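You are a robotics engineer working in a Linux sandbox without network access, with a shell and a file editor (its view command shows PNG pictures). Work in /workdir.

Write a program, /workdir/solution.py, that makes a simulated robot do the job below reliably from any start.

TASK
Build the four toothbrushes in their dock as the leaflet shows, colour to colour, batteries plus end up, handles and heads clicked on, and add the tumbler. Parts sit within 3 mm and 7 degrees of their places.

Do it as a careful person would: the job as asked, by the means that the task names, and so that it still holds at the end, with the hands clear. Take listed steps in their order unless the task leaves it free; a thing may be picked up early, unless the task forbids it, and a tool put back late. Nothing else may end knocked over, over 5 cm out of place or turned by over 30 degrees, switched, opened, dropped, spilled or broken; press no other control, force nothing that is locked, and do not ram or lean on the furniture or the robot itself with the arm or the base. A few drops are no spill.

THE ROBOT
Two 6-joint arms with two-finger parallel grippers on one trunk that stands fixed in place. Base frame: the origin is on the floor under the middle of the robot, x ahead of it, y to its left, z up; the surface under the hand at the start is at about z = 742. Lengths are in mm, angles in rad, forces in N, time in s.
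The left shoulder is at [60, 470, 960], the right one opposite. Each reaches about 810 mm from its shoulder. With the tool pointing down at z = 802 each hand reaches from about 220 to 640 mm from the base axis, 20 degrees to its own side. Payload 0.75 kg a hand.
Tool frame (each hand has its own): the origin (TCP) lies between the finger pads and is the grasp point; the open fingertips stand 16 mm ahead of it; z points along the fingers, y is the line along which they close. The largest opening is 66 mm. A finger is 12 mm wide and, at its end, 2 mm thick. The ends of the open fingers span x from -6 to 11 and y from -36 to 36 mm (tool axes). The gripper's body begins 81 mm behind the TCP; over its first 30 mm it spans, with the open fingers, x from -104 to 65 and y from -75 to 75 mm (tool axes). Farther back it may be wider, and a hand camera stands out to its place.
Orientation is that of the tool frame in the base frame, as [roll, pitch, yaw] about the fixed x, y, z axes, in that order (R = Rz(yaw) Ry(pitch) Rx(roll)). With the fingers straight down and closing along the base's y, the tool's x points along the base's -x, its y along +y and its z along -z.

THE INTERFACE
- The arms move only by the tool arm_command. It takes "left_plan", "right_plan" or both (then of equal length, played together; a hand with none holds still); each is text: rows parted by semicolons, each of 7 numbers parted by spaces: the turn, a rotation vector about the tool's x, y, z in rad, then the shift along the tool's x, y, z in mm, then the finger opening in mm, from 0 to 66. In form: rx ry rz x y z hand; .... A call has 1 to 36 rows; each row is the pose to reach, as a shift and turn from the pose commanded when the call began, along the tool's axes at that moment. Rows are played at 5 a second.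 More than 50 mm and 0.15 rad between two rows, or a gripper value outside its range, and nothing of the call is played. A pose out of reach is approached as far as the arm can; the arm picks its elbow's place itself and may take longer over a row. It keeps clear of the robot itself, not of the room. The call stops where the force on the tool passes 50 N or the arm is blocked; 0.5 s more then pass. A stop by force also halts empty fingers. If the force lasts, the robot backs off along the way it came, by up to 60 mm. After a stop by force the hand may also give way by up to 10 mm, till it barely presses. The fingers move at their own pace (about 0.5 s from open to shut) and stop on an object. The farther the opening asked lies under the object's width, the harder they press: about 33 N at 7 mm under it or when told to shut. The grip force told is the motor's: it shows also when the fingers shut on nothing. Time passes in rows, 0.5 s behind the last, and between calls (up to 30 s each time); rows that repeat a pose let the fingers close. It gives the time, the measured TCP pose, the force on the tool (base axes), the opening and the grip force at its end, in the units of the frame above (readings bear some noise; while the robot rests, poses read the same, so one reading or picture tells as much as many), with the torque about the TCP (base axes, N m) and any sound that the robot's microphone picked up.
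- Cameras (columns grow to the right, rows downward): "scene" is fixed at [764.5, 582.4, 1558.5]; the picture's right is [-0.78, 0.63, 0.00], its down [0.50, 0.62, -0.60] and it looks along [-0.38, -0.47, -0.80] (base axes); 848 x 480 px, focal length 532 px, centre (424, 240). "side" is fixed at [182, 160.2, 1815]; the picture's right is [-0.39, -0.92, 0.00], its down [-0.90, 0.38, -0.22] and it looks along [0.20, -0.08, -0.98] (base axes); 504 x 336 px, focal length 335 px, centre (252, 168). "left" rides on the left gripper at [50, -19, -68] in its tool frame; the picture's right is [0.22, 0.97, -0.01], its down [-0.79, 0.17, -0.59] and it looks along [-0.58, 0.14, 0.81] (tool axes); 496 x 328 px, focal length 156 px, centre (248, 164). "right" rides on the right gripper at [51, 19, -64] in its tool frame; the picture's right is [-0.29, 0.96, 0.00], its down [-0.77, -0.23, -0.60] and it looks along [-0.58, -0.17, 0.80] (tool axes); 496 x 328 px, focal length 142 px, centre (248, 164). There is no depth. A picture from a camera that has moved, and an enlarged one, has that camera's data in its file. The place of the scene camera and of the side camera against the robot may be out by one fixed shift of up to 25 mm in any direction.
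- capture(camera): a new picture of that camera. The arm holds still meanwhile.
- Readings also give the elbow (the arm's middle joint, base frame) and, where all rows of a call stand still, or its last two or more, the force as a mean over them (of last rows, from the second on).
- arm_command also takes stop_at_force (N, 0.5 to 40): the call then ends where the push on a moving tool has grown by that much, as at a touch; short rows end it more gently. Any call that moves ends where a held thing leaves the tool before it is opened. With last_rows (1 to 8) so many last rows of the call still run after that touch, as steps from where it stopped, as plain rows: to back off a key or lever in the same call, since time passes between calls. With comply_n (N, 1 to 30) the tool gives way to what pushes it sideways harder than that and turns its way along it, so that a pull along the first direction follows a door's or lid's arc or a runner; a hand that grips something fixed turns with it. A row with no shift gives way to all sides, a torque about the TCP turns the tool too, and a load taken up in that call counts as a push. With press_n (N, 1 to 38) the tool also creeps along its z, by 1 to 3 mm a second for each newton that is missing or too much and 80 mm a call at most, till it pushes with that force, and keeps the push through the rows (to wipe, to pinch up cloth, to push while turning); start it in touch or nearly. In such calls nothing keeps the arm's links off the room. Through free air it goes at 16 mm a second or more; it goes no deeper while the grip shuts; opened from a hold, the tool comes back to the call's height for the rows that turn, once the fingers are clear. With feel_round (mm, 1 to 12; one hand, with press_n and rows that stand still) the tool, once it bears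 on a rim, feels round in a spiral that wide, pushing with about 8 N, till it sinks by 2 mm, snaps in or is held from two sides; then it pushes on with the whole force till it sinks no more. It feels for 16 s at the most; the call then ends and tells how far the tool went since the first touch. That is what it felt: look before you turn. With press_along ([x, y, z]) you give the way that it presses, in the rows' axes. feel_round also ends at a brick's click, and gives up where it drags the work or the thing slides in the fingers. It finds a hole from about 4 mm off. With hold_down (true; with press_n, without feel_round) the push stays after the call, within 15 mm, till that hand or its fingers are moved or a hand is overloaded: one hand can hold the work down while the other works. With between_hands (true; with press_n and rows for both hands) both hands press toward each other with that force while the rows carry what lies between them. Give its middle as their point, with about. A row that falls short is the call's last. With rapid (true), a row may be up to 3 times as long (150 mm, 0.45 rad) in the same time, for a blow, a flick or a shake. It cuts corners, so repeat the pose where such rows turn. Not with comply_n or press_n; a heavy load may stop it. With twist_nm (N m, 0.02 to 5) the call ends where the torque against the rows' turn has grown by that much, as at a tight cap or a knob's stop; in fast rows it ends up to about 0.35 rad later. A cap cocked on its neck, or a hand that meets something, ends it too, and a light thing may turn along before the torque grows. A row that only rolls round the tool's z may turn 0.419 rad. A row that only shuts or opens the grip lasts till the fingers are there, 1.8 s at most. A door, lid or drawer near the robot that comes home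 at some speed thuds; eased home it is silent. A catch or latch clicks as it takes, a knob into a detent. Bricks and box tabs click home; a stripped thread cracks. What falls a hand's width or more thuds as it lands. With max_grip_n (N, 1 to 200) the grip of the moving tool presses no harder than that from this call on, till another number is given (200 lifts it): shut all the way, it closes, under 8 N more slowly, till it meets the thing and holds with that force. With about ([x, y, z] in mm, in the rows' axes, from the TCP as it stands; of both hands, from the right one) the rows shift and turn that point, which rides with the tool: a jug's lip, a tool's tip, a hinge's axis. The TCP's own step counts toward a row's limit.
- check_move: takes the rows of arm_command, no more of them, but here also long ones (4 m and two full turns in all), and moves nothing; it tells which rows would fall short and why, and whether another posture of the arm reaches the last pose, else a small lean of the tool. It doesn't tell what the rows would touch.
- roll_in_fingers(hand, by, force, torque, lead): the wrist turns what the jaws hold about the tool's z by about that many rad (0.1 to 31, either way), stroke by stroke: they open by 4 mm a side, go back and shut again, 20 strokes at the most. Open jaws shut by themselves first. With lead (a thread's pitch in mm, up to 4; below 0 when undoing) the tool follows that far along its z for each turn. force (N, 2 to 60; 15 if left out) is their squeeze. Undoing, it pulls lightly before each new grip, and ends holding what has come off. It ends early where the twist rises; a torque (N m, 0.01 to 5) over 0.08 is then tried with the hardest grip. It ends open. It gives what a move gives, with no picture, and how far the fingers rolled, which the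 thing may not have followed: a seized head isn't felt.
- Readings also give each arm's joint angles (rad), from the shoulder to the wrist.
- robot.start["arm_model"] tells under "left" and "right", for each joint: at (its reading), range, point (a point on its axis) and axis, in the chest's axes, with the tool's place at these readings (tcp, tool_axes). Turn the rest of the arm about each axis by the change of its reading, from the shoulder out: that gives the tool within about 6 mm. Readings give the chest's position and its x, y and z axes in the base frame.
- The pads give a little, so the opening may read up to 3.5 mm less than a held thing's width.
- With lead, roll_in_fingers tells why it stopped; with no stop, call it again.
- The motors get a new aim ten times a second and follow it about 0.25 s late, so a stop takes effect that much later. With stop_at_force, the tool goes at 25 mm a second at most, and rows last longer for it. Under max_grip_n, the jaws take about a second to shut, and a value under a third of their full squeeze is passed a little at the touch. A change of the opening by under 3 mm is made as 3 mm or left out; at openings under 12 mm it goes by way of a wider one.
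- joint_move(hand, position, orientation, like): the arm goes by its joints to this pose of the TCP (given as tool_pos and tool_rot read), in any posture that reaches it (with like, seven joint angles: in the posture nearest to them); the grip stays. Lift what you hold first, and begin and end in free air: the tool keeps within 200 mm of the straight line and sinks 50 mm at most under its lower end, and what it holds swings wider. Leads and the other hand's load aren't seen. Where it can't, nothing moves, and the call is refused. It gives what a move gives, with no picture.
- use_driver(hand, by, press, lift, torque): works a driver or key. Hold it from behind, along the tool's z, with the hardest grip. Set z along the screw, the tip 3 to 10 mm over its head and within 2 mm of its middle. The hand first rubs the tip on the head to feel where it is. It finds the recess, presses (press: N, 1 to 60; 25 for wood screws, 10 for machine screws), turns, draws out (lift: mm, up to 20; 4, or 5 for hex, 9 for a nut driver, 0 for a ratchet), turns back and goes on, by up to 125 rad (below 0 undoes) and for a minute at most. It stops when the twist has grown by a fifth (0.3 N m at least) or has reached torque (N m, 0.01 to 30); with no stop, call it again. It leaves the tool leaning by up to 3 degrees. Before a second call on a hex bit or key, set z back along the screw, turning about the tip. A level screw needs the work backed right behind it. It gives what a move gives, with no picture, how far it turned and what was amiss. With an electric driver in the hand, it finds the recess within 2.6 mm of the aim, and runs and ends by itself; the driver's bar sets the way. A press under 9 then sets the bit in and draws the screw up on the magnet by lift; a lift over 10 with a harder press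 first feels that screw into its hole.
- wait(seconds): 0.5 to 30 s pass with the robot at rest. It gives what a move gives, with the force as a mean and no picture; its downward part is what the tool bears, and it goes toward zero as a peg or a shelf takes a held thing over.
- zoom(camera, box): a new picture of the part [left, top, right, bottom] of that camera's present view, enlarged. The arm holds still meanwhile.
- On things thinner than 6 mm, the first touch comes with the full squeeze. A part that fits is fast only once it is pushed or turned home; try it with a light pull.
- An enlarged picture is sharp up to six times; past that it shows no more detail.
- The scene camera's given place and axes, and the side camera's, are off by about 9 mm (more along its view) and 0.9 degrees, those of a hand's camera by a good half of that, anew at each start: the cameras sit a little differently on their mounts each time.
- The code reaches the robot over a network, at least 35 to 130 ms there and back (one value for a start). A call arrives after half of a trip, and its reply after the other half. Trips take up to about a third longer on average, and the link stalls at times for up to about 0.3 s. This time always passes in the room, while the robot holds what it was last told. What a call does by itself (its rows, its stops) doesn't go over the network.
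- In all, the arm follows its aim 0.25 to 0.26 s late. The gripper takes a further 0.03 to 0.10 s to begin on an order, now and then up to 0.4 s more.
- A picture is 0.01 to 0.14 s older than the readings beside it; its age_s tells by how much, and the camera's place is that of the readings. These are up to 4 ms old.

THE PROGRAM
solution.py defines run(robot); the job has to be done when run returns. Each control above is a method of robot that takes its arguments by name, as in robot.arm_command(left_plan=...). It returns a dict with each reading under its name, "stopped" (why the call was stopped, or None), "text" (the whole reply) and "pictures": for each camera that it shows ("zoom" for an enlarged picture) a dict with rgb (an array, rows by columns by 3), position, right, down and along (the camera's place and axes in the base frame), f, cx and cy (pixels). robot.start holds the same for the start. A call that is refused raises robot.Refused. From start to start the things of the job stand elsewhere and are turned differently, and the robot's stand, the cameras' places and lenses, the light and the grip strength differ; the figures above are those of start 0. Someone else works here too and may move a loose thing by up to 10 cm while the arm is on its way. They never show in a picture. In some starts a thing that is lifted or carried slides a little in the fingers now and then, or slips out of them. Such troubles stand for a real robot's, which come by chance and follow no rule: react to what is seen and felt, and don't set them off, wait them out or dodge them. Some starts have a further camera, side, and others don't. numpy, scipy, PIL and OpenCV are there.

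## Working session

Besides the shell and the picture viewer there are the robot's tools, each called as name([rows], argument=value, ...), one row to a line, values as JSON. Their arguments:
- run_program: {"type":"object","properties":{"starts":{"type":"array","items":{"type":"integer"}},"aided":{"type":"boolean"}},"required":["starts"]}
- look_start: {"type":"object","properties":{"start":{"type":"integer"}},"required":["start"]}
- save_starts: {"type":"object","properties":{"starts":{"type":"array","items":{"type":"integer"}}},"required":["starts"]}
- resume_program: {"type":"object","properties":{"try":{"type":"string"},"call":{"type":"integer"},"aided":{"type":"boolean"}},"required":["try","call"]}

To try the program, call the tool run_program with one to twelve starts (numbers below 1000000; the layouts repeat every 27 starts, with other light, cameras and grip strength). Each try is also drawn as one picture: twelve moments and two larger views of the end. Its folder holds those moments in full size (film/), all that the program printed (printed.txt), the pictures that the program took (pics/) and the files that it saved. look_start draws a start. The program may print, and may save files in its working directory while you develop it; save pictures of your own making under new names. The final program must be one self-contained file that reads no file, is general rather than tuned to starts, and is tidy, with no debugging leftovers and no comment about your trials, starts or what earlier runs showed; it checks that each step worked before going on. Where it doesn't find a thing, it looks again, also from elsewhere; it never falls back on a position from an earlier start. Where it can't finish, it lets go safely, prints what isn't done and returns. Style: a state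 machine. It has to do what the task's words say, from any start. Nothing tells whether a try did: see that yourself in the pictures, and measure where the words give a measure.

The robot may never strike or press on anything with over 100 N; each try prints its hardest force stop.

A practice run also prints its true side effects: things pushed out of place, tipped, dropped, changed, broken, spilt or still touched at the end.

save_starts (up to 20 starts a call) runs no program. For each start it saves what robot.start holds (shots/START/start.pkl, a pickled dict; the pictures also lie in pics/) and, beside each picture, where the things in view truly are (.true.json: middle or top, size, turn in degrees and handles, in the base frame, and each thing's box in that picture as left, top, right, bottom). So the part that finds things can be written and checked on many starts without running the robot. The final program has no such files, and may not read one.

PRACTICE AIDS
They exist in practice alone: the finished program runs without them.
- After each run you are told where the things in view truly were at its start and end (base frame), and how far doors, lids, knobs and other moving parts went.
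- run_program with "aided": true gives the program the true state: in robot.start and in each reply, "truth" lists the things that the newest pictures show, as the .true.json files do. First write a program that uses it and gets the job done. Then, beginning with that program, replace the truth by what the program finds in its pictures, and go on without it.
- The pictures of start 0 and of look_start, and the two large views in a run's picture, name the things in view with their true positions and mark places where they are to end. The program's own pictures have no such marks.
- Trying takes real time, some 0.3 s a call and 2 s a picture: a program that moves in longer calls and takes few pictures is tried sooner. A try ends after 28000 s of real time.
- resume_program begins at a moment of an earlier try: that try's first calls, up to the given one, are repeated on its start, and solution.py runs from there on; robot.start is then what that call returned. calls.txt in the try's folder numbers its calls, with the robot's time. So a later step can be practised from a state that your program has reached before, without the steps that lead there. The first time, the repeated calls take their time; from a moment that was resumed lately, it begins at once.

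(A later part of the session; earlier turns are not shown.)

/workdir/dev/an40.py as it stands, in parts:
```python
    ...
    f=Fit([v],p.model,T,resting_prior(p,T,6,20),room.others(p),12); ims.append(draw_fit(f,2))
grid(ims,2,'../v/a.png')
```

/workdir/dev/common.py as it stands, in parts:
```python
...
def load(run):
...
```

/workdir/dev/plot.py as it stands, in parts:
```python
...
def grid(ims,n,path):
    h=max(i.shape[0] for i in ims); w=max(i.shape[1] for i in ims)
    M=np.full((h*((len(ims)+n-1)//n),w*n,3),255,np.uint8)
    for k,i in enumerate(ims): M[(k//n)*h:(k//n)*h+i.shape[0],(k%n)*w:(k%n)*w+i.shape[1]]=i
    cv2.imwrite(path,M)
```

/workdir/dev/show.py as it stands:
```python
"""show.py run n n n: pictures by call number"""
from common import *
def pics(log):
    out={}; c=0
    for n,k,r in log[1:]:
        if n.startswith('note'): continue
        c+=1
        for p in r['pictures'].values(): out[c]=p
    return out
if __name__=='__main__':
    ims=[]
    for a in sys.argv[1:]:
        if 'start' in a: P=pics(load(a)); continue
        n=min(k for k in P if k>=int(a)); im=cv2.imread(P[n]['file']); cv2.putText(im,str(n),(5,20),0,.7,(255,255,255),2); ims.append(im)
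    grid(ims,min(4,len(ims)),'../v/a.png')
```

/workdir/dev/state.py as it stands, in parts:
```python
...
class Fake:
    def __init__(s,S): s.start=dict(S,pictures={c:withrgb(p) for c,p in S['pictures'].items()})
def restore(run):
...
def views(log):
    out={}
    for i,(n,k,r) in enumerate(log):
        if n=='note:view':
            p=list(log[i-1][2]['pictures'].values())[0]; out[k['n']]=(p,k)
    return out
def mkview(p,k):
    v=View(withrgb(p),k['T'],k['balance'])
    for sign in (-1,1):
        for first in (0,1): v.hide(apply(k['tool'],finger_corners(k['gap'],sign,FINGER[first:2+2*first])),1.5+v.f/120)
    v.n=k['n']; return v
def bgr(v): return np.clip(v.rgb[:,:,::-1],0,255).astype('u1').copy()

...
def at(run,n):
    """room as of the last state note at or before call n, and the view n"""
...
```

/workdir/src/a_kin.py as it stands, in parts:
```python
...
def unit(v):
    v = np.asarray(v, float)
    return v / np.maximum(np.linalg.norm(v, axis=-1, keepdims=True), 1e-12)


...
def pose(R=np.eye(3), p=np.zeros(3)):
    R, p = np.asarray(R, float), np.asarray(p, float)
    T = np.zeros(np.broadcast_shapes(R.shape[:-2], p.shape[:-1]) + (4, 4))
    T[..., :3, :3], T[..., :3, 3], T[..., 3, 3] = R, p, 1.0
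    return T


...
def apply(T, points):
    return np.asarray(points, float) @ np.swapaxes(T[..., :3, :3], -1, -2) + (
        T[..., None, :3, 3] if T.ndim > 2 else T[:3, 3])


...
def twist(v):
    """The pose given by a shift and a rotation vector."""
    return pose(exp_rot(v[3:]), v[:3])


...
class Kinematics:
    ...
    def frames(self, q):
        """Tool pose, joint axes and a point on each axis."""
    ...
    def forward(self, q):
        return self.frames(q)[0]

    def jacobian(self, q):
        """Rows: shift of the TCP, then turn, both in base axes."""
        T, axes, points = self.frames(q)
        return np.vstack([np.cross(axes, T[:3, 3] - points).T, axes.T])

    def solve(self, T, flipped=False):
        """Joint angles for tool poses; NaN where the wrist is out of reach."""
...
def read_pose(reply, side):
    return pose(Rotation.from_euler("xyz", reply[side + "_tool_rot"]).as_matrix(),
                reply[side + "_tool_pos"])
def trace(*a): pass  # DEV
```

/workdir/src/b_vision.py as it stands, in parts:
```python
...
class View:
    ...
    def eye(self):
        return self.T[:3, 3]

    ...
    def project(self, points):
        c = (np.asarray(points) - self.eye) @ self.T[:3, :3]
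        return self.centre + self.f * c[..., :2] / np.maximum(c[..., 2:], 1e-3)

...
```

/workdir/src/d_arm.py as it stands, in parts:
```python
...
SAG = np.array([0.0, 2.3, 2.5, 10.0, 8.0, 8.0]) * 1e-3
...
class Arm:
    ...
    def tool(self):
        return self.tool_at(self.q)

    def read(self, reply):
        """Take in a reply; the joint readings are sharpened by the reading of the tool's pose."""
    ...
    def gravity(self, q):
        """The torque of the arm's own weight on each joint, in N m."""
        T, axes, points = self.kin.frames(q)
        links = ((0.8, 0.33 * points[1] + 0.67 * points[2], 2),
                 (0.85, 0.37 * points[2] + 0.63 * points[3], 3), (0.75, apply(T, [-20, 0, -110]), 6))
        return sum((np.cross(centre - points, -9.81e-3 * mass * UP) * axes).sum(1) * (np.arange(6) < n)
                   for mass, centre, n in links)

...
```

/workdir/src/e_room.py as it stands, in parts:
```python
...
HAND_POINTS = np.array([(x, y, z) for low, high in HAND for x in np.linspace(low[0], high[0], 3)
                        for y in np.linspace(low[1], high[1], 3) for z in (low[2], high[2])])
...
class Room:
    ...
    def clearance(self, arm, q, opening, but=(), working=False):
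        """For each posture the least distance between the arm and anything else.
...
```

View /workdir/v/a.png

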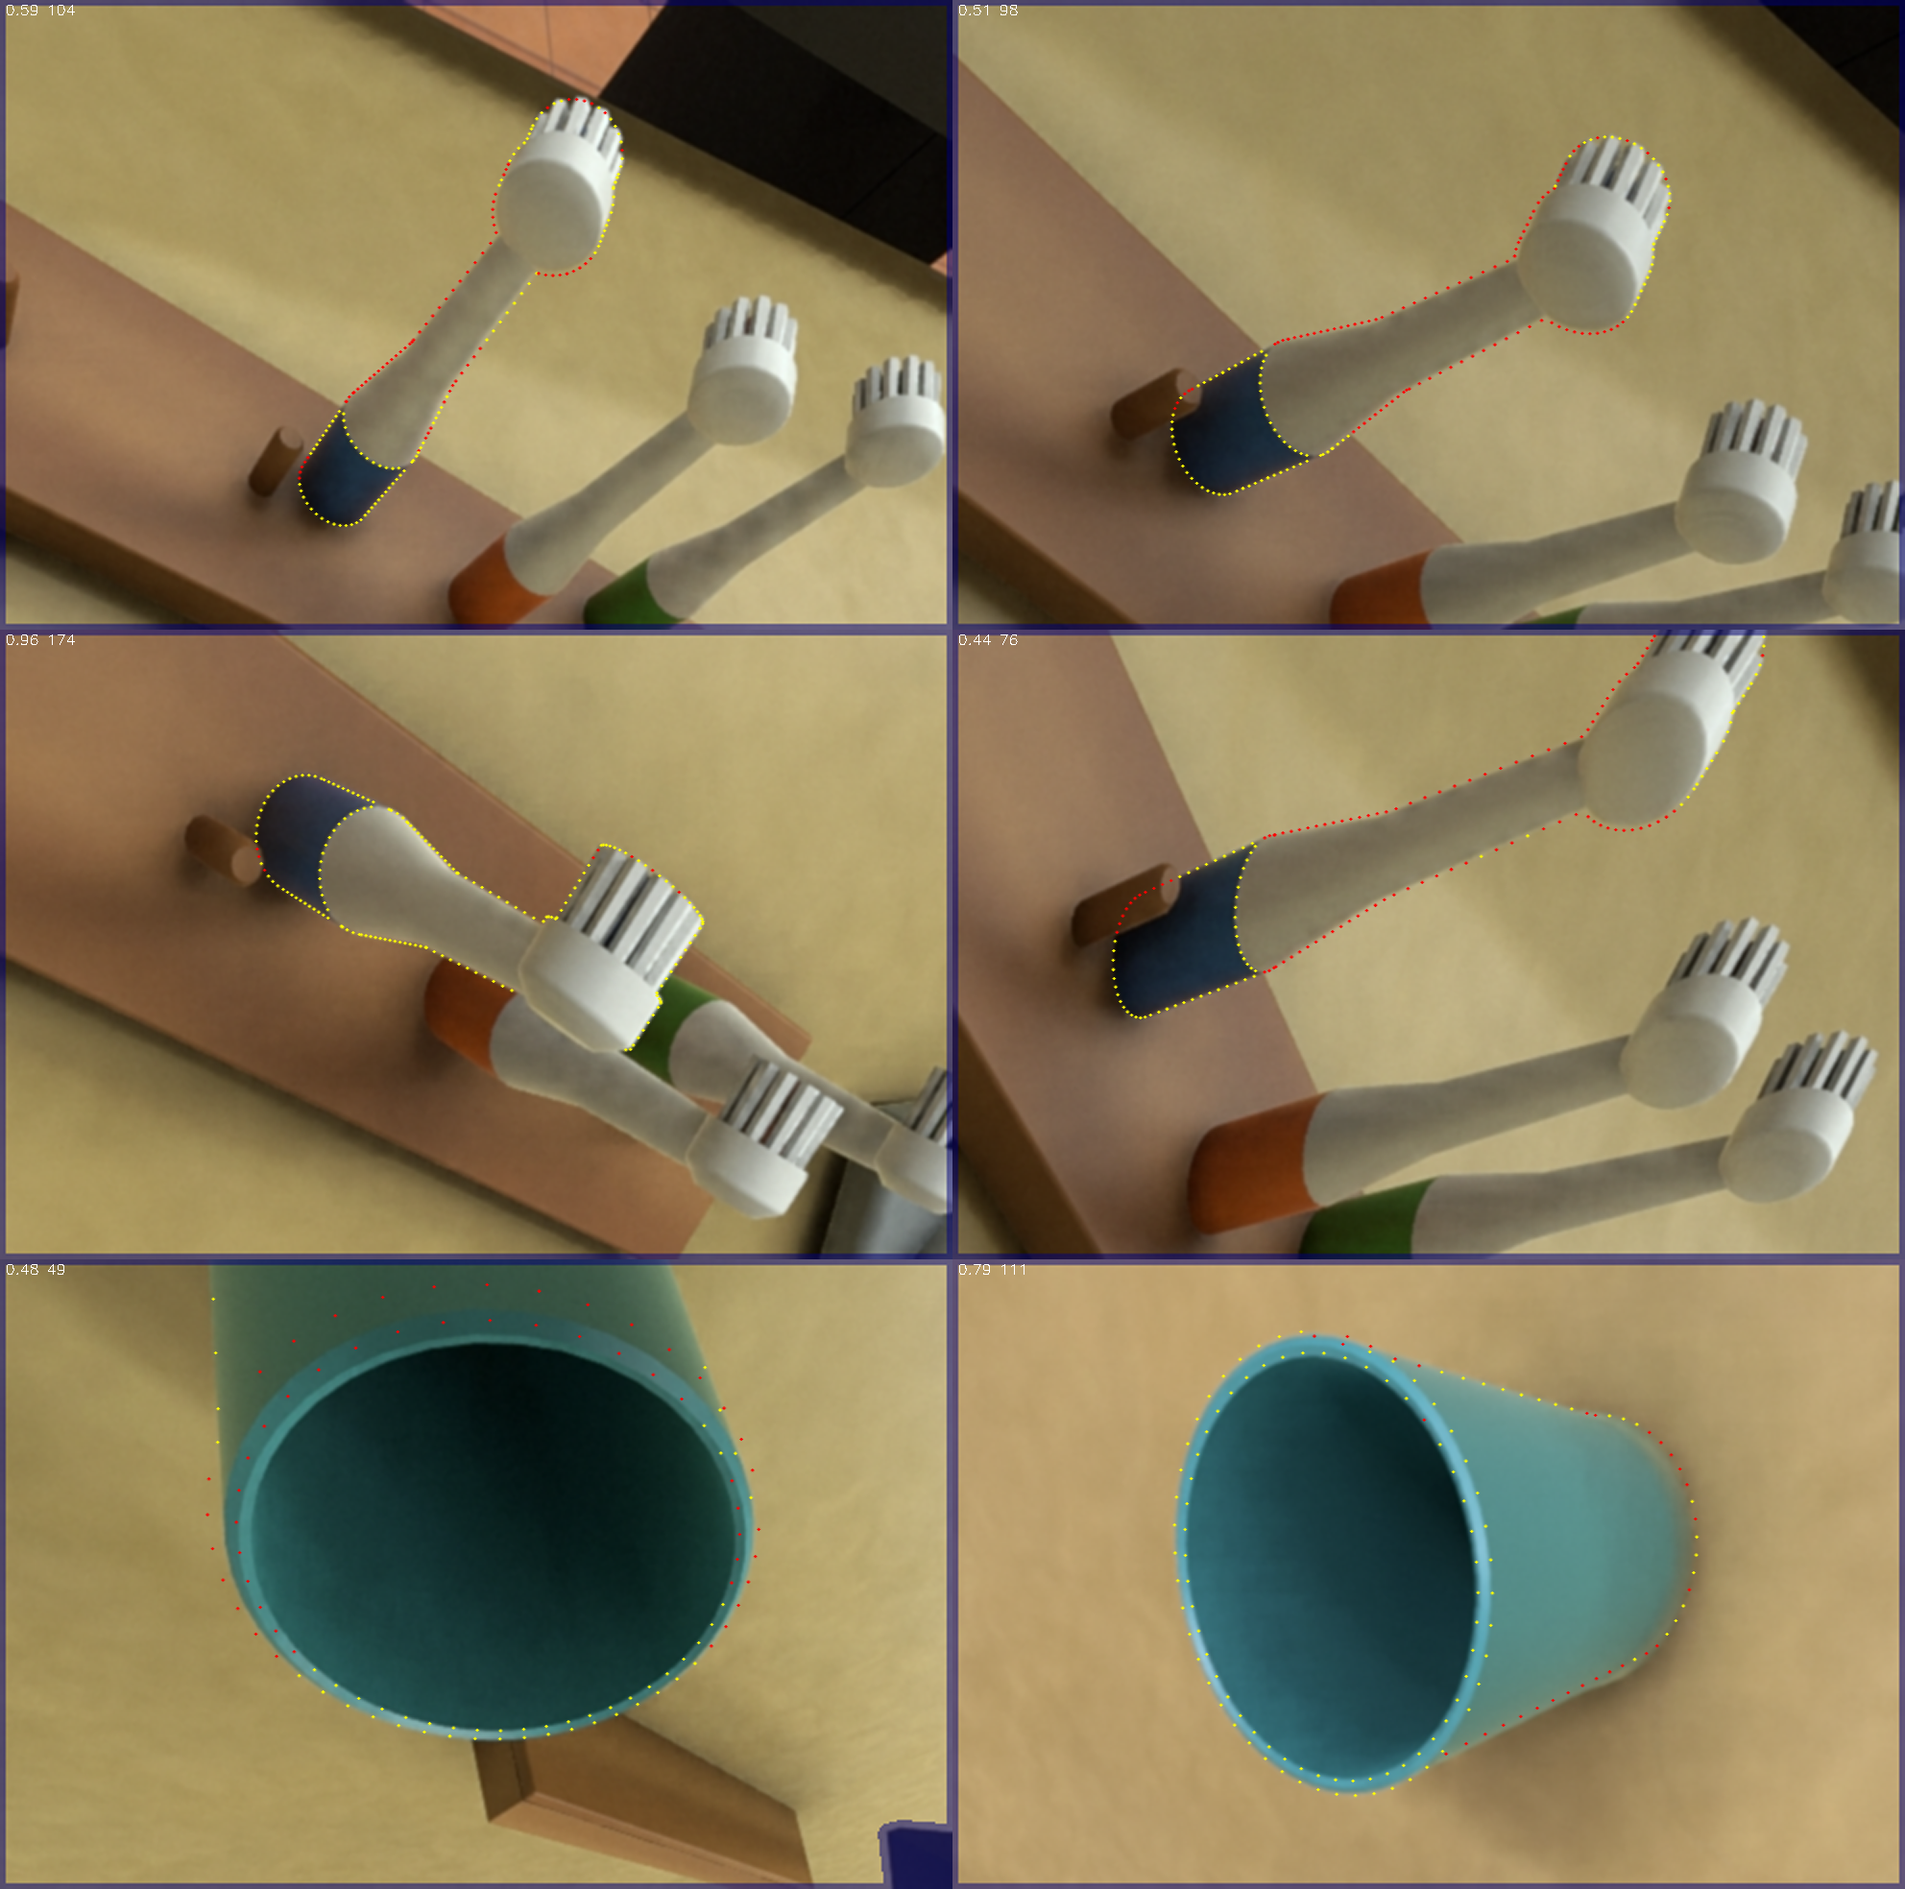

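```bash
cd /workdir && grep -v "scan\|  close battery\|hidden" runs/013_start2/trace.txt | grep -B6 -A4 "arm stopped\|did not get" | cut -c1-220; echo; awk '/STATE locate blue handle/{f=1} f' runs/013_start2/trace.txt | grep -v "scan\|close battery" | grep -v "STATE choose\|see dock" | cut -c1-170 | head -150; grep -B6 "orange barrel is no" runs/013_start1/trace.txt
```

```text
[394]   see dock 0.77 92 [ 0.22  0.89 -0.73  0.03 -0.03  0.14]
[397]   see dock 0.78 169 [-0.06 -1.5  -0.31  0.1  -0.05 -0.4 ]
[398] SETBACK the battery is not in its place
[398] STATE recover battery
[399] STATE choose battery
[399] STATE search battery
[670] SETBACK the right arm stopped: stopped in row 20 (right hand): the force on the tool passed its limit at 50 N (the readings are from after the stop); the commanded pose is now the measured one
[670] STATE recover battery
[670] STATE choose battery
[670] STATE search battery
[944] SETBACK the battery is not to be found
[944] STATE recover battery
[944] STATE choose battery
[944] STATE search battery
[1175] SETBACK the right arm did not get where it was sent
[1175] STATE recover battery
[1175] STATE choose battery
[1175] STATE search battery
[1458] SETBACK the battery is not to be found

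[1756] STATE locate blue handle
[1758]   close blue handle 0.85 172 0.85 [ 0.87 -0.77  0.91] -63.17
[1759]   close green handle 0.89 190 0.89 [ 2.38 -1.09 -0.08] -106.94
[1760] STATE take blue handle
[1760] plan blue handle end 0 side 0 grip (0, 76) lateral -0.00 cost 3.76 2.61 direct 3.76
[1764]   close blue handle 0.95 163 0.95 [ 0.01 -0.12 -0.5 ] -63.19
[1770]   settle 4 [-1.45 -0.1  -2.68]
[1771]   shut 21.80 23.63
[1773]   inhand 0.77 83 [-1.43  0.38 -0.49  0.5  -0.45  0.  ] gap 21.80
[1773] STATE seat blue handle
[1773]   carry 1.16
[1776]   inhand 0.52 56 [-5.93 -0.3  -1.84  0.45  4.1   0.03] gap 21.80
[1778]   inhand 0.56 58 [-1.57 -0.3  -0.6  -0.22  1.08  0.04] gap 21.80
[1779]   dock 0.83 170 [ 0.4  -0.42  0.61]
[1779]   host 0.98 55 [ 0.68 -0.68]
[1784]   settle 4 [-0.43 -2.24  4.97]
[1785]   enter 0 [ 1.49 -6.11  5.21] [-4.2  2.  18.6]
[1787]   inhand 0.50 56 [-5.25 -0.02  4.83 -1.29 16.29 -0.26] gap 21.50
[1788]   dock 0.62 137 [-0.57  0.69  0.31]
[1788]   host 0.93 53 [ 0.64 -0.26]
[1793]   settle 4 [-1.07  0.21 -3.16]
[1794]   enter 1 [ 0.19 -0.01 -6.79] [-2.9  1.8 12.2]
[1795]   down [ 0.21 -0.01  0.71] [-2.6  1.8 13.2]
[1797] STATE verify blue handle
[1800]   close blue handle 0.80 132 0.80 [-0.18  0.38  1.11] -95.03
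[1800]   offset blue handle [ 0.11 -0.4   1.1  -0.34  0.57 74.75] True 
[1800] STATE locate purple handle
[1802]   close purple handle 0.89 186 0.89 [ 0.02 -0.43 -0.16] 23.10
[1803] STATE take purple handle
[1803] plan purple handle end 0 side 0 grip (0, 60) lateral -0.00 cost 1.98 1.00 direct 1.98
[1806]   close purple handle 0.95 166 0.95 [ 0.37 -0.34 -0.22] 22.96
[1812]   settle 4 [-1.17  0.05 -1.96]
[1813]   shut 21.50 23.63
[1815]   inhand 0.79 96 [-1.16 -0.02 -0.89 -0.37 -0.24  0.04] gap 21.50
[1815] STATE seat purple handle
[1815]   carry 1.02
[1817]   inhand 0.76 88 [-0.03 -0.1  -0.01 -0.11  0.02  0.  ] gap 21.50
[1819]   inhand 0.71 85 [ 0.01  0.03 -0.01  0.07  0.05 -0.  ] gap 21.50
[1820]   dock 0.72 307 [0.45 0.1  0.16]
[1820]   host 0.95 53 [ 0.16 -0.23]
[1821]   settle 0 [-0.25  0.48 -1.76]
[1822]   enter 0 [-0.06  0.08 -6.3 ] [-7.2  4.4  5. ]
[1823]   down [-0.11  0.07  1.13] [-6.9  5.4  8.1]
[1825] STATE verify purple handle
[1828]   close purple handle 0.83 140 0.83 [ 0.49 -0.12  1.33] -132.48
[1828]   offset purple handle [-0.46  0.2   1.33 -0.36  0.51 37.61] True [  0.3  -0.1   0.7   0.  229. ]
[1828] STATE locate blue head
[1831]   close blue head 0.63 127 0.37 [ 1.09 -0.73  0.62] -93.39
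[1831] SETBACK the blue head is no longer where it was
[1831] STATE recover blue head
[1831] STATE search blue head
[1847]   close blue head 0.58 109 0.58 [ 0.53 -1.    0.93] -94.78
[1864]   close blue head 0.52 98 0.52 [-0.03 -0.95  1.  ] -106.73
[1884]   close blue head 0.77 159 0.77 [-0.66 -0.16  0.19] -92.55
[1885]   close blue head 0.59 118 0.59 [-7.38 -2.07  6.35] -92.76
[1887] STATE locate blue head
[1889]   close blue head 0.84 168 0.84 [-0.04  0.38  0.45] -92.76
[1890]   hidden purple head [0 0 0 0 0 0 0]
[1891]   hidden green head [0 0 0 0 0 0 1]
[1892] STATE take blue head
[1892] plan blue head end 0 side 0 grip (0, 12) lateral -0.01 cost 1.22 0.58 direct 1.22
[1896]   close blue head 0.99 165 0.99 [ 0.29 -0.13 -0.63] -92.41
[1902]   settle 4 [-1.19 -0.08 -2.81]
[1903]   shut 11.50 13.73
[1905]   inhand 0.94 116 [-0.73  0.99  3.65 -2.36 -0.1   0.93] gap 11.50
[1905] STATE seat blue head
[1905]   carry 0.80
[1907]   inhand 0.80 101 [ 0.13  0.03 -0.23 -0.16  0.05  0.24] gap 11.50
[1909]   inhand 0.75 95 [-0.   -0.08  0.   -0.11  0.    0.04] gap 11.50
[1910]   dock 0.80 295 [ 0.89 -0.21 -0.27]
[1910]   host 0.80 115 [-0.09 -0.31]
[1915]   settle 4 [-1.08  0.17 -1.47]
[1916]   enter 0 [ 1.79 -4.28  2.1 ] [ 3.9 -3.8 18. ]
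[1918]   inhand 0.77 98 [-0.04 -0.06 -0.02 -0.07  0.07 -0.07] gap 11.50
[1919]   dock 0.80 293 [ 0.81 -0.74 -0.57]
[1919]   host 0.86 120 [ 0.08 -0.27]
[1924]   settle 4 [-1.4   1.01 -2.26]
[1925]   enter 1 [-0.1  -0.53 -3.04] [ 2.3 -2.   9.6]
[1927]   inhand 0.77 95 [-0.02 -0.01  0.01 -0.02  0.   -0.01] gap 11.50
[1928]   dock 0.80 295 [ 0.63 -0.31  0.  ]
[1928]   host 0.86 123 [-0.27 -0.43]
[1933]   settle 4 [ 0.26  0.55 -2.02]
[1934]   enter 2 [ 2.34 -1.12 -3.76] [ 3.  -3.2 10.5]
[1935]   down [ 4.01 -3.64  6.94] [ 2.5 -1.8 15.8]
[1936]   push 4.00 [ 3.92 -3.8   6.93] [ 1.   0.8 19.3] 0
[1937]   push 8.00 [ 3.26 -3.76  6.43] [ 2.4 -1.6 23.4] 0
[1938]   push 12.00 [ 3.37 -2.64  5.31] [ 3.2 -2.3 28.4] 0
[1939]   push 16.00 [ 3.03 -2.44  5.24] [ 2.1 -0.9 28.9] 0
[1940]   push 20.00 [ 2.62 -1.31  1.31] [ 1.8 -1.3 31.5] 1
[1943] STATE verify blue head
[1946]   close blue head 0.88 148 0.88 [1.19 0.58 2.38] -171.72
[1946]   offset blue head [-1.27 -0.37  2.38 -0.35  0.95 -1.37] True 
[1949]   close blue head 0.89 152 0.89 [ 0.19 -0.22  0.95] -170.96
[1949]   offset blue head [-0.15  0.24  0.95 -0.54 -0.05 -0.94] True 
[1949] STATE locate purple head
[1952]   close purple head 0.61 121 0.61 [-0.16  0.29 -0.31] -92.78
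[1952] SETBACK the purple head is no longer where it was
[1952] STATE recover purple head
[1952] STATE search purple head
[1957]   close purple head 0.58 112 0.58 [ 0.37 -0.45  0.62] -93.20
[1963]   close purple head 0.64 123 0.64 [ 0.4  -0.42  0.61] -93.14
[1963] STATE locate purple head
[1965]   close purple head 0.65 131 0.65 [-0.08  0.15  0.09] -93.21
[1966]   close green head 0.60 121 0.60 [-0.71  0.2  -0.21] -92.35
[1967]   close orange head 0.69 123 0.69 [ 0.37  0.32 -0.05] -91.65
[1968] STATE take purple head
[1968] plan purple head end 0 side 0 grip (0, 24) lateral 0.00 cost 3.28 2.40 direct 3.28
[1972]   close purple head 0.97 163 0.97 [ 4.97  3.93 -0.42] -91.84
[1978]   settle 4 [-1.65  0.11 -3.02]
[1979]   shut 11.50 13.73
[1981]   inhand 0.75 95 [ 3.38 -0.11  2.53 -3.16 -0.47  0.02] gap 11.50
[1981] STATE seat purple head
[1981]   carry 0.87
[1983]   inhand 0.78 74 [ 0.01 -0.03 -0.15 -0.38  0.45  0.38] gap 11.50
[1985]   inhand 0.77 87 [ 0.02  0.   -0.12 -0.15  0.27 -0.07] gap 11.50
[1986]   dock 0.84 322 [-0.16 -0.46  0.04]
[1986]   host 0.96 126 [ 0.22 -0.8 ]
[1988]   settle 1 [-0.21 -0.12 -0.87]
[1989]   enter 0 [-1.22  0.06 -3.81] [ 4.1 -3.5 12. ]
[1990]   down [-0.57 -1.39  6.6 ] [ 7.8 -3.1 19.4]
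[1991]   push 4.00 [-0.53 -1.31  6.63] [-1.1  1.4 16.9] 0
[1992]   push 8.00 [-0.43 -1.01  6.1 ] [ 4.9 -1.3 24.7] 0
[1993]   push 12.00 [-0.05 -0.91  5.63] [-4.7  5.2 25. ] 0
[1994]   push 16.00 [-0.03 -0.52  5.17] [ 5.1 -2.  30.5] 0
[1995]   push 20.00 [-0.08  0.8   1.13] [-1.7  3.7 28.6] 1
[1998] STATE verify purple head
[2001]   close purple head 0.73 96 0.73 [ 0.25 -0.74  0.67] -169.01
[2001]   offset purple head [-0.12  0.77  0.67  0.41  0.27  1.12] True [-0.1 -2.1  0.5  1.   2. ]
[2001] STATE locate tumbler
[2003]   close tumbler 0.92 131 0.92 [ 0.56  0.15 -0.26] 8.42
[2004] STATE take tumbler
[2004] plan tumbler end 0 side 0 grip (0, 36) lateral -0.00 cost 1.45 0.73 direct 1.45
[2007]   close tumbler 0.92 119 0.92 [0.63 1.6  1.13] -0.98
[2013]   settle 4 [-3.39  0.72 -2.57]
[2014]   shut 46.50 47.71
[2016]   inhand 0.72 63 [ 1.49  0.73  1.2   0.4  -1.19  0.01] gap 46.50
[2016] STATE seat tumbler
[2016]   carry 0.73
[2019]   inhand 0.74 58 [ 0.57  0.35  0.62  0.36  0.3  -0.05] gap 46.50
[2021]   inhand 0.73 61 [-0.07 -0.38  0.06 -0.91  0.31  0.07] gap 46.50
[2022]   dock 0.74 158 [ 0.38 -0.66 -0.5 ]
[2027]   settle 4 [-1.42  0.69 -1.49]
[2028]   enter 0 [-0.34 -1.   -6.62] [-3.3  6.4  2.2]
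[2029]   down [-0.09 -0.48  0.57] [-0.7 -1.8  9.2]
[2031] STATE verify tumbler
[2034]   close tumbler 0.97 115 0.97 [ 0.08 -0.67 -0.52] -169.52
[2034]   offset tumbler [ 0.03  0.68 -0.51  0.52  0.26  0.48] False [  0.5   0.7   0.7   0.  212. ]
[2034] STATE review tumbler
[2034] STATE verify blue head
[2037]   close blue head 0.64 94 0.64 [-0.62 -0.7   1.18] -172.82
[241]   see dock 0.95 456 [-0.09  0.19 -0.19 -0.07  0.05  0.04]
[242]   close green barrel 0.90 93 0.90 [-0.28  0.23  1.26] -154.41
[242]   offset green barrel [ -0.16  -0.33   1.26   0.68  -0.2  -50.87] False [ -0.9  -0.5   0.5   0.  -11. ]
[242] STATE choose green barrel
[242] STATE locate orange barrel
[244]   close orange barrel 0.00 0 0.00 [-3.76  7.59 -0.6 ] 12.38
[244] SETBACK the orange barrel is no longer where it was
```

```bash
cd /workdir/dev && cat > an41.py <<'EOF'
from state import *
run=sys.argv[1]
log=load(run); r=Fake(log[0][2])
for side in ('left','right'):
    a=Arm(r,side); C=None; out=[]; c=0
    for n,k,rep in log[1:]:
        if n.startswith('note'): continue
        c+=1
        if n=='joint_move' and k['hand']==side: C=pose(Rotation.from_euler('xyz',k['orientation']).as_matrix(),k['position']); print('jm',side,c)
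        if n=='arm_command' and side+'_plan' in k:
            s=np.array(k[side+'_plan'].split(';')[-1].split(),float); C=C@twist(np.r_[s[3:6],s[:3]]); a.read(rep)
            aim=a.kin.solve(C); e=a.q-aim-SAG*a.gravity(a.q); out.append(np.r_[c,e*1e3,(a.kin.jacobian(a.q)@e)[:3]])
    out=np.array(out)
    for ch in np.array_split(out,10): print(side,ch[0,0],np.nanmedian(ch[:,1:],0).round(1),np.nanstd(ch[:,7:],0).round(1))
EOF
python an41.py 013_start2; python an41.py 013_start0
cat > an42.py <<'EOF'
from state import *
run=sys.argv[1]
for n in map(int,sys.argv[2:]):
    room,_=at(run,n); log=_cache=None
    log=load(run); calls=[x for x in log[1:] if not x[0].startswith('note')]
    name,k,rep=calls[n-1]; side='left' if 'left_plan' in k else 'right'; a=room.arms[side=='right']; a.read(rep)
    print(n,rep['stopped'],a.q,a.force,'tcp',a.tool[:3,3],'z',a.tool[:3,2],'elbow',rep[side+'_elbow'],'wrist',a.kin.frames(a.q)[2][3],room.clearance(a,a.q[None],a.gap))
    P=apply(a.tool,HAND_POINTS); print(P.min(0),P.max(0))
    if room.leaflet: print('leaflet',apply(room.leaflet[0],[[room.leaflet[1][0],0,0],[room.leaflet[2][0],0,0],[room.leaflet[1][0],0,room.leaflet[2][2]]]))
EOF
python an42.py 013_start2 670 1175
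```

```text
jm left 3
left 4.0 [ -0.2 -11.3  -4.2   0.4   1.8   0.4   1.8  -1.    4.3] [2.3 2.1 5.1]
left 200.0 [  0.2 -12.9  -1.    0.    0.4   0.2   1.2  -0.3   5.2] [2.3 2.1 7.2]
left 285.0 [ -0.3 -12.6  -3.   -1.1  -2.    0.8   1.5  -1.2   5.4] [2.2 2.5 7.6]
left 387.0 [-1.1  1.5  2.6  1.  -2.2 -0.6 -0.1  0.3 -0.5] [1.8 1.5 5.1]
left 679.0 [ 0.2  5.   6.9  2.5 -5.9  0.6 -1.6  0.3 -4.5] [2.8 1.4 4.2]
left 1013.0 [ 1.1  5.5  6.7 -0.3 -6.8  0.7 -1.3 -0.2 -5.3] [2.4 1.5 4.6]
left 1325.0 [-0.5 13.4  7.8  0.3 -5.7  3.1 -1.5  0.3 -5.3] [2.7 1.4 4.1]
left 1648.0 [ 3.5 13.2 11.2  8.4 -2.1 -1.3 -4.4 -0.1 -4.9] [3.2 2.  7.7]
left 1816.0 [-2.  -1.8  8.1 10.8 -3.3 -0.3 -2.2 -0.4 -3.1] [ 2.3  2.9 11.4]
left 1950.0 [ 0.7 -3.7  9.3 11.7 -6.4  2.3 -3.1 -0.9 -1.4] [ 2.8  2.2 11. ]
jm right 1
jm right 671
jm right 1176
right 2.0 [-0.1 -6.7 -2.6  1.   1.4 -2.2  0.7  0.4  1.6] [1.6 1.9 5.5]
right 132.0 [ 1.2 -6.8 -7.3 -3.8  2.3  1.2  1.8  0.   2.5] [2.1 1.  3. ]
right 581.0 [ 0.8 -8.8 -0.2  1.4 -0.3  0.3  1.9  0.2  2.7] [ 2.5  5.8 16.7]
right 741.0 [  0.3 -10.6  -1.4  -1.8  -0.5   2.5   1.3   0.1   3.8] [2.  1.5 4.3]
right 890.0 [ 0.5 -0.2  0.6 -0.4  0.2  0.9  0.6 -0.1  1.1] [2.3 1.1 3.6]
right 1049.0 [ 0.1 -0.4 -5.6 -0.7  0.6  0.4  1.8 -0.4  3.1] [2.  2.6 3.7]
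right 1263.0 [  0.4 -10.6  -0.4  -1.7   0.8   0.3   0.6  -0.1   3.8] [1.8 1.1 3.8]
right 1413.0 [ 0.3 -7.6 -3.8 -1.   0.3 -1.5  0.9 -0.1  2.5] [1.8 1.  2.8]
right 1582.0 [ 0.5 -9.2  4.3  0.8  1.4 -1.3 -0.7 -0.1  2.1] [1.9 2.5 3.3]
right 1727.0 [-1.  -5.4 -0.6 -1.7 -1.6 -2.4 -0.  -0.5  1.7] [2.3 1.  4.3]
jm left 3
left 4.0 [ 1.  -8.7 -4.5 -0.   0.7 -0.8  1.1 -0.7  3.7] [2.1 1.8 5.9]
left 146.0 [  2.8 -11.2  -7.6  -0.4   2.4   0.9   1.5  -3.1   6. ] [2.2 2.4 6.7]
left 199.0 [  2.2 -10.   -5.8  -1.3   1.5   1.7   1.1  -1.6   4.1] [2.1 2.1 6.7]
left 250.0 [ -0.  -12.   -4.9  -1.3   1.9  -0.1   1.5  -1.7   5.5] [2.2 2.2 8.3]
left 317.0 [ 2.  -8.2 -8.  -0.5  1.5  1.1  1.2 -0.7  3.4] [1.9 1.8 5.4]
left 448.0 [-0.7 -9.6  0.8  0.9  2.6 -2.   0.8  0.1  3.8] [2.4 1.5 3.1]
left 644.0 [ -1.2 -11.4  -4.7  -2.9   2.3  -1.8   0.6  -1.1   4.7] [1.9 2.1 6.9]
left 760.0 [ -0.7 -10.7   2.2  -1.    0.6  -2.    0.6   0.7   3.4] [2.1 1.4 3.1]
left 937.0 [-0.4  5.6 -5.2 -0.7 -2.  -0.7  1.5  0.1  0.8] [1.8 1.6 4.1]
left 1109.0 [ 0.7 -8.9 -3.8  0.   0.7 -0.5  1.2 -0.   3.5] [1.9 1.2 3.7]
jm right 1
right 2.0 [-0.7 -7.1 -4.7 -0.1 -1.  -1.1  1.4  0.2  1.9] [1.5 1.1 4.8]
right 348.0 [-0.8 -3.1 -3.3 -0.1  1.9 -1.3  1.4 -0.3  2.4] [1.8 1.1 3.6]
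right 561.0 [-0.3 -7.8 -1.1 -0.5  0.8 -1.2  0.9 -0.5  1.2] [1.9 1.1 3.9]
right 733.0 [-0.7 -7.5 -0.4 -0.8 -0.3 -0.8  1.1 -0.4  1.4] [1.4 1.1 3.8]
right 919.0 [-2.4 -4.4 -0.4 -1.   0.1 -1.6  1.  -0.7  1. ] [1.7 1.  3.7]
right 1128.0 [-1.5 -6.8 -4.3  0.8 -0.1 -1.7  0.8 -0.8  3.2] [1.8 1.1 3.4]
right 1288.0 [ -0.1 -13.2   1.4   0.5   2.4   2.6   0.1   0.4   6.3] [ 2.2  2.6 10.9]
right 1335.0 [  1.9 -10.2  -3.2  -0.9   4.4  -1.   -0.5   0.8   3.3] [ 2.5  3.5 13.3]
right 1389.0 [  1.5 -12.   -3.3   2.5  -1.    2.5  -0.3   1.    4. ] [ 1.8  2.  13.1]
right 1467.0 [-0.4 -8.9  3.6 -2.4  0.5 -0.3 -0.9 -0.4  1.4] [1.5 1.1 6.1]
670 stopped in row 20 (right hand): the force on the tool passed its limit at 50 N (the readings are from after the stop); the commanded pose is now the measured one [-0.22  0.53  1.33  0.63  0.62 -1.82] [ 7.7 -0.9 -0.3] tcp [ 675.49 -554.83  968.46] z [ 0.72  0.2  -0.66] elbow [259.1, -514.0, 1188.1] wrist [ 540.03 -575.7  1102.22] [40.37]
[ 494.69 -649.63  957.3 ] [ 671.61 -466.18 1143.8 ]
leaflet [[ 555.29  431.06  737.71]
 [ 650.86  -36.66  737.71]
 [ 715.01  463.7  1027.36]]
1175 None [ 0.88  1.15  0.38 -0.78  1.33  2.02] [-6.6 -8.4  0.6] tcp [582.94 -68.38 904.14] z [ 0.68 -0.21 -0.7 ] elbow [251.1, -241.1, 1030.0] wrist [ 442.68  -11.13 1044.68] [110.88]
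[ 407.05 -154.88  896.58] [ 585.1    28.25 1085.3 ]
leaflet [[ 555.29  431.06  737.71]
 [ 650.86  -36.66  737.71]
 [ 715.01  463.7  1027.36]]
```

```bash
cd /workdir/dev && cat > an43.py <<'EOF'
from state import *
run=sys.argv[1]
log=load(run); calls=[x for x in log[1:] if not x[0].startswith('note')]
for n in map(int,sys.argv[2:]):
    room,_=at(run,n)
    name,k,rep=calls[n-1]; side='left' if 'left_plan' in k else 'right'; a=room.arms[side=='right']
    print(n,rep['text'][:420].replace('\n',' | '))
    prev=[c for c in calls[:n-1] if side+'_tool_pos' in c[2]][-1][2]; a.read(prev); T0=a.kin.forward(a.q)
    rows=np.array([r.split() for r in k[side+'_plan'].split(';')],float)
    for s in rows[::3]: T=T0@twist(np.r_[s[3:6],s[:3]]); print('   ',T[:3,3].round(),T[:3,2],a.kin.solve(T))
    print('   other',rep[('left' if side=='right' else 'right')+'_tool_pos'],rep['time']-prev['time'],len(rows))
EOF
python an43.py 013_start2 670 1175; python - <<'EOF'
import cv2
from common import *
a=cv2.imread('/workdir/runs/013_start2/pics/000_scene.png'); cv2.imwrite('../v/b.png',cv2.resize(a,None,fx=2,fy=2))
EOF
python show.py 013_start2 660 672 680 1170
```

```text
670 time: 877.4 | left_tool_pos: [332.3, 469.8, 1116.2] | left_tool_rot: [-3.141, 0.044, -3.14] | left_ft_force: [-0.4, -0.3, -0.4] | left_wrist_torque: [-0.01, -0.14, -0.04] | left_finger_gap: 25.5 | left_grasp_force: 0.1 | left_joint angles: [0.0, -0.302, 0.0, 1.698, 0.0, 1.702, 0.002] | left_elbow: [28.0, 470.1, 1263.9] | right_tool_pos: [680.4, -536.1, 965.8] | right_tool_rot: [-2.431, 0.451, -1.763] | right_ft_force: [7.7, -0.9, -0.3] | ri
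    [ 284. -380.  902.] [ 0.04 -0.68 -0.73] [ 0.81  0.11  2.21 -0.53  1.42 -1.28]
    [ 317. -360.  914.] [ 0.01 -0.49 -0.87] [ 0.69  0.07  2.09 -0.41  1.34 -1.36]
    [ 383. -338.  901.] [-0.03 -0.19 -0.98] [ 0.48  0.17  1.92 -0.17  1.17 -1.46]
    [ 473. -343.  906.] [ 0.1   0.08 -0.99] [ 0.27  0.27  1.75  0.06  1.01 -1.56]
    [ 570. -390.  928.] [ 0.34  0.24 -0.91] [ 0.07  0.37  1.58  0.29  0.85 -1.66]
    [ 650. -479.  961.] [ 0.6   0.24 -0.76] [-0.12  0.46  1.41  0.51  0.69 -1.75]
    [ 679. -557.  939.] [ 0.68  0.18 -0.71] [-0.25  0.58  1.32  0.61  0.62 -1.83]
    [ 672. -564.  895.] [ 0.62  0.18 -0.77] [-0.26  0.65  1.32  0.59  0.64 -1.86]
   other [332.3, 469.8, 1116.2] 4.699999999999932 24
1175 time: 1523.4 | left_tool_pos: [333.5, 469.5, 1109.9] | left_tool_rot: [3.134, 0.03, -3.142] | left_ft_force: [5.5, 0.0, 1.8] | left_wrist_torque: [-0.04, -0.2, 0.01] | left_finger_gap: 25.5 | left_grasp_force: 0.0 | left_joint angles: [0.007, -0.29, 0.0, 1.71, -0.007, 1.695, 0.005] | left_elbow: [31.0, 469.9, 1264.2] | right_tool_pos: [583.3, -56.3, 910.2] | right_tool_rot: [2.498, 0.571, 1.883] | right_ft_force: [-6.6, -8.4, 0.6] | right_w
    [147. -21. 922.] [ 0.7  -0.05 -0.72] [ 1.68  0.48  1.55 -0.78  1.37  0.37]
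    [192.   4. 922.] [ 0.7  -0.06 -0.71] [ 1.59  0.56  1.41 -0.79  1.36  0.57]
    [251.  24. 920.] [ 0.69 -0.09 -0.72] [ 1.47  0.66  1.24 -0.8   1.35  0.82]
    [316.  33. 918.] [ 0.69 -0.11 -0.71] [ 1.35  0.75  1.08 -0.8   1.34  1.06]
    [384.  30. 916.] [ 0.7  -0.14 -0.7 ] [ 1.23  0.85  0.91 -0.81  1.34  1.3 ]
    [453.  13. 914.] [ 0.7  -0.17 -0.69] [ 1.12  0.94  0.75 -0.81  1.33  1.54]
    [521. -16. 912.] [ 0.71 -0.2  -0.68] [ 1.    1.04  0.58 -0.82  1.32  1.78]
    [576. -52. 910.] [ 0.72 -0.24 -0.66] [ 0.89  1.13  0.42 -0.82  1.32  1.99]
    [587. -60. 910.] [ 0.72 -0.24 -0.65] [ 0.87  1.15  0.39 -0.82  1.32  2.03]
   other [333.5, 469.5, 1109.9] 8.300000000000182 26
```

View /workdir/v/b.png

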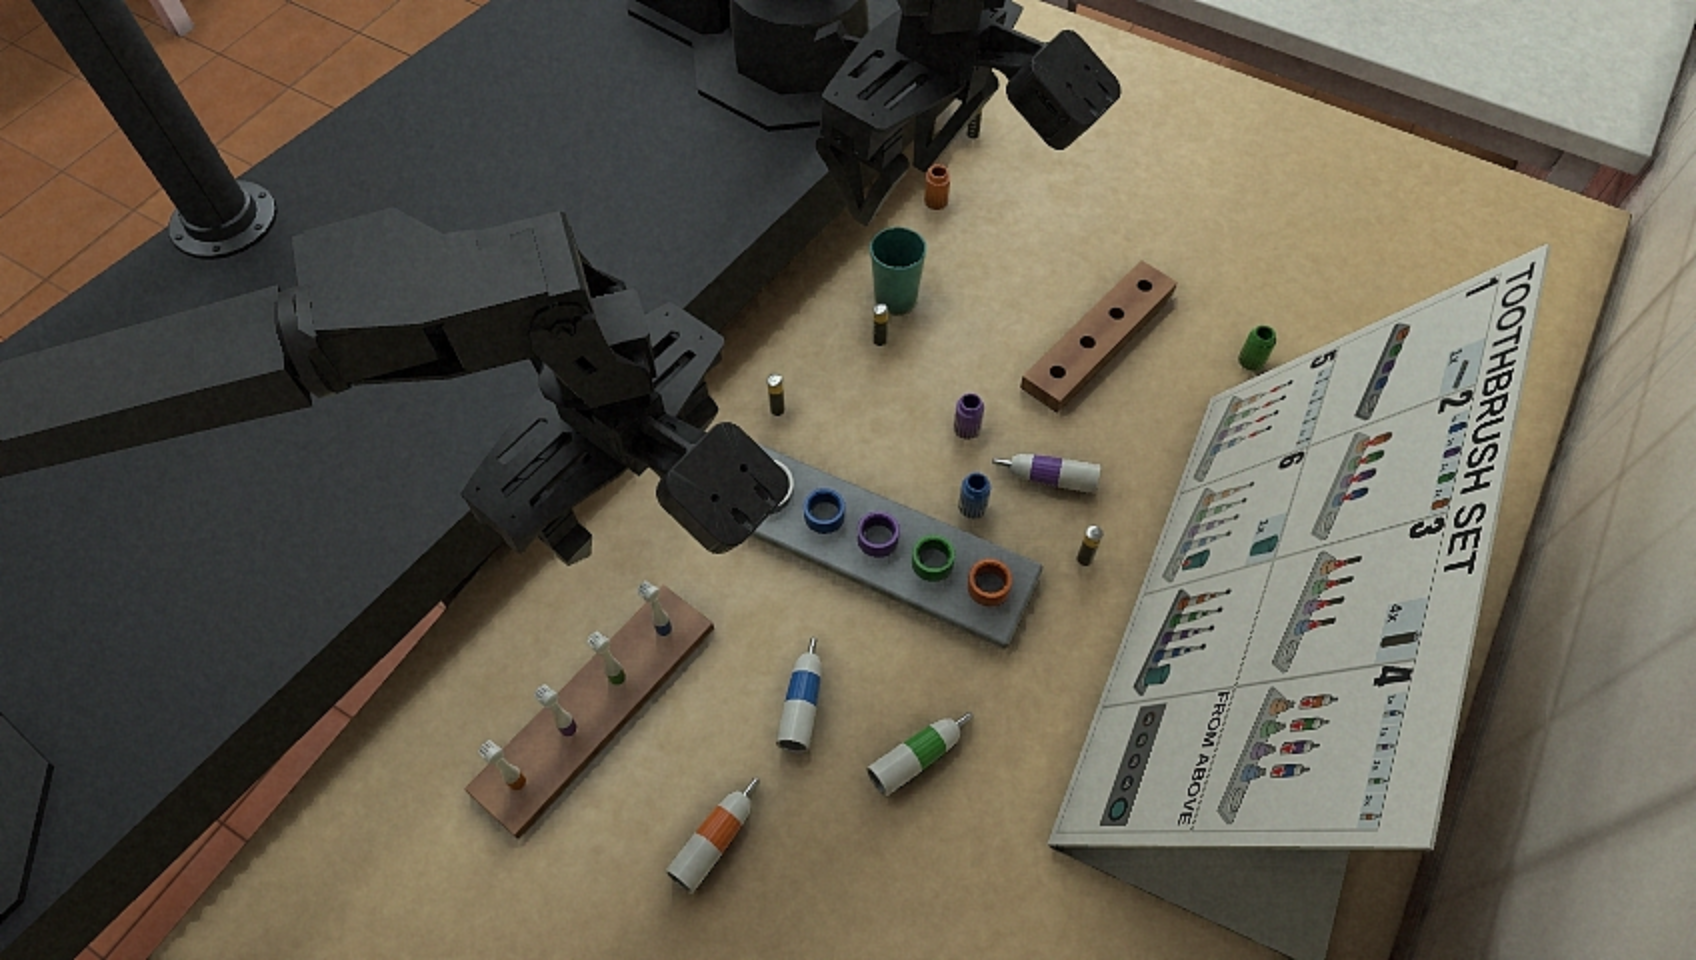

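```bash
cd /workdir/dev && cat > an44.py <<'EOF'
from state import *
run='013_start2'; log=load(run); V=views(log); ims=[]
P=np.array([680,-640,950.])
c=[]
for n,(p,k) in V.items():
    if p['f']<200:
        d=P-k['T'][:3,3]; c.append((unit(d)@k['T'][:3,2],n))
for s,n in sorted(c)[::-1][:24:4]:
    v=mkview(*V[n]); im=bgr(v); 
    for q in ([680,-575,935],[640,-650,1000],[680,-650,738],[600,-700,738]): cv2.circle(im,tuple(v.project(np.array(q,float)).astype(int)),2,(0,0,255),-1)
    cv2.putText(im,'%d %s'%(n,v.eye.round()),(5,20),0,.5,(255,255,255)); ims.append(cv2.resize(im,None,fx=1.3,fy=1.3))
grid(ims,3,'../v/a.png')
print(log[0][2]['pictures']['scene'])
EOF
python an44.py
```

```text
{'position': array([ 664.1, -235.5, 1561.2]), 'right': array([0.8, 0.6, 0. ]), 'down': array([ 0.51, -0.69, -0.52]), 'along': array([-0.31,  0.41, -0.86]), 'f': 567.2, 'cx': 424.0, 'cy': 240.0, 'age_s': 0.117, 'file': '/workdir/runs/013_start2/pics/000_scene.png'}
```

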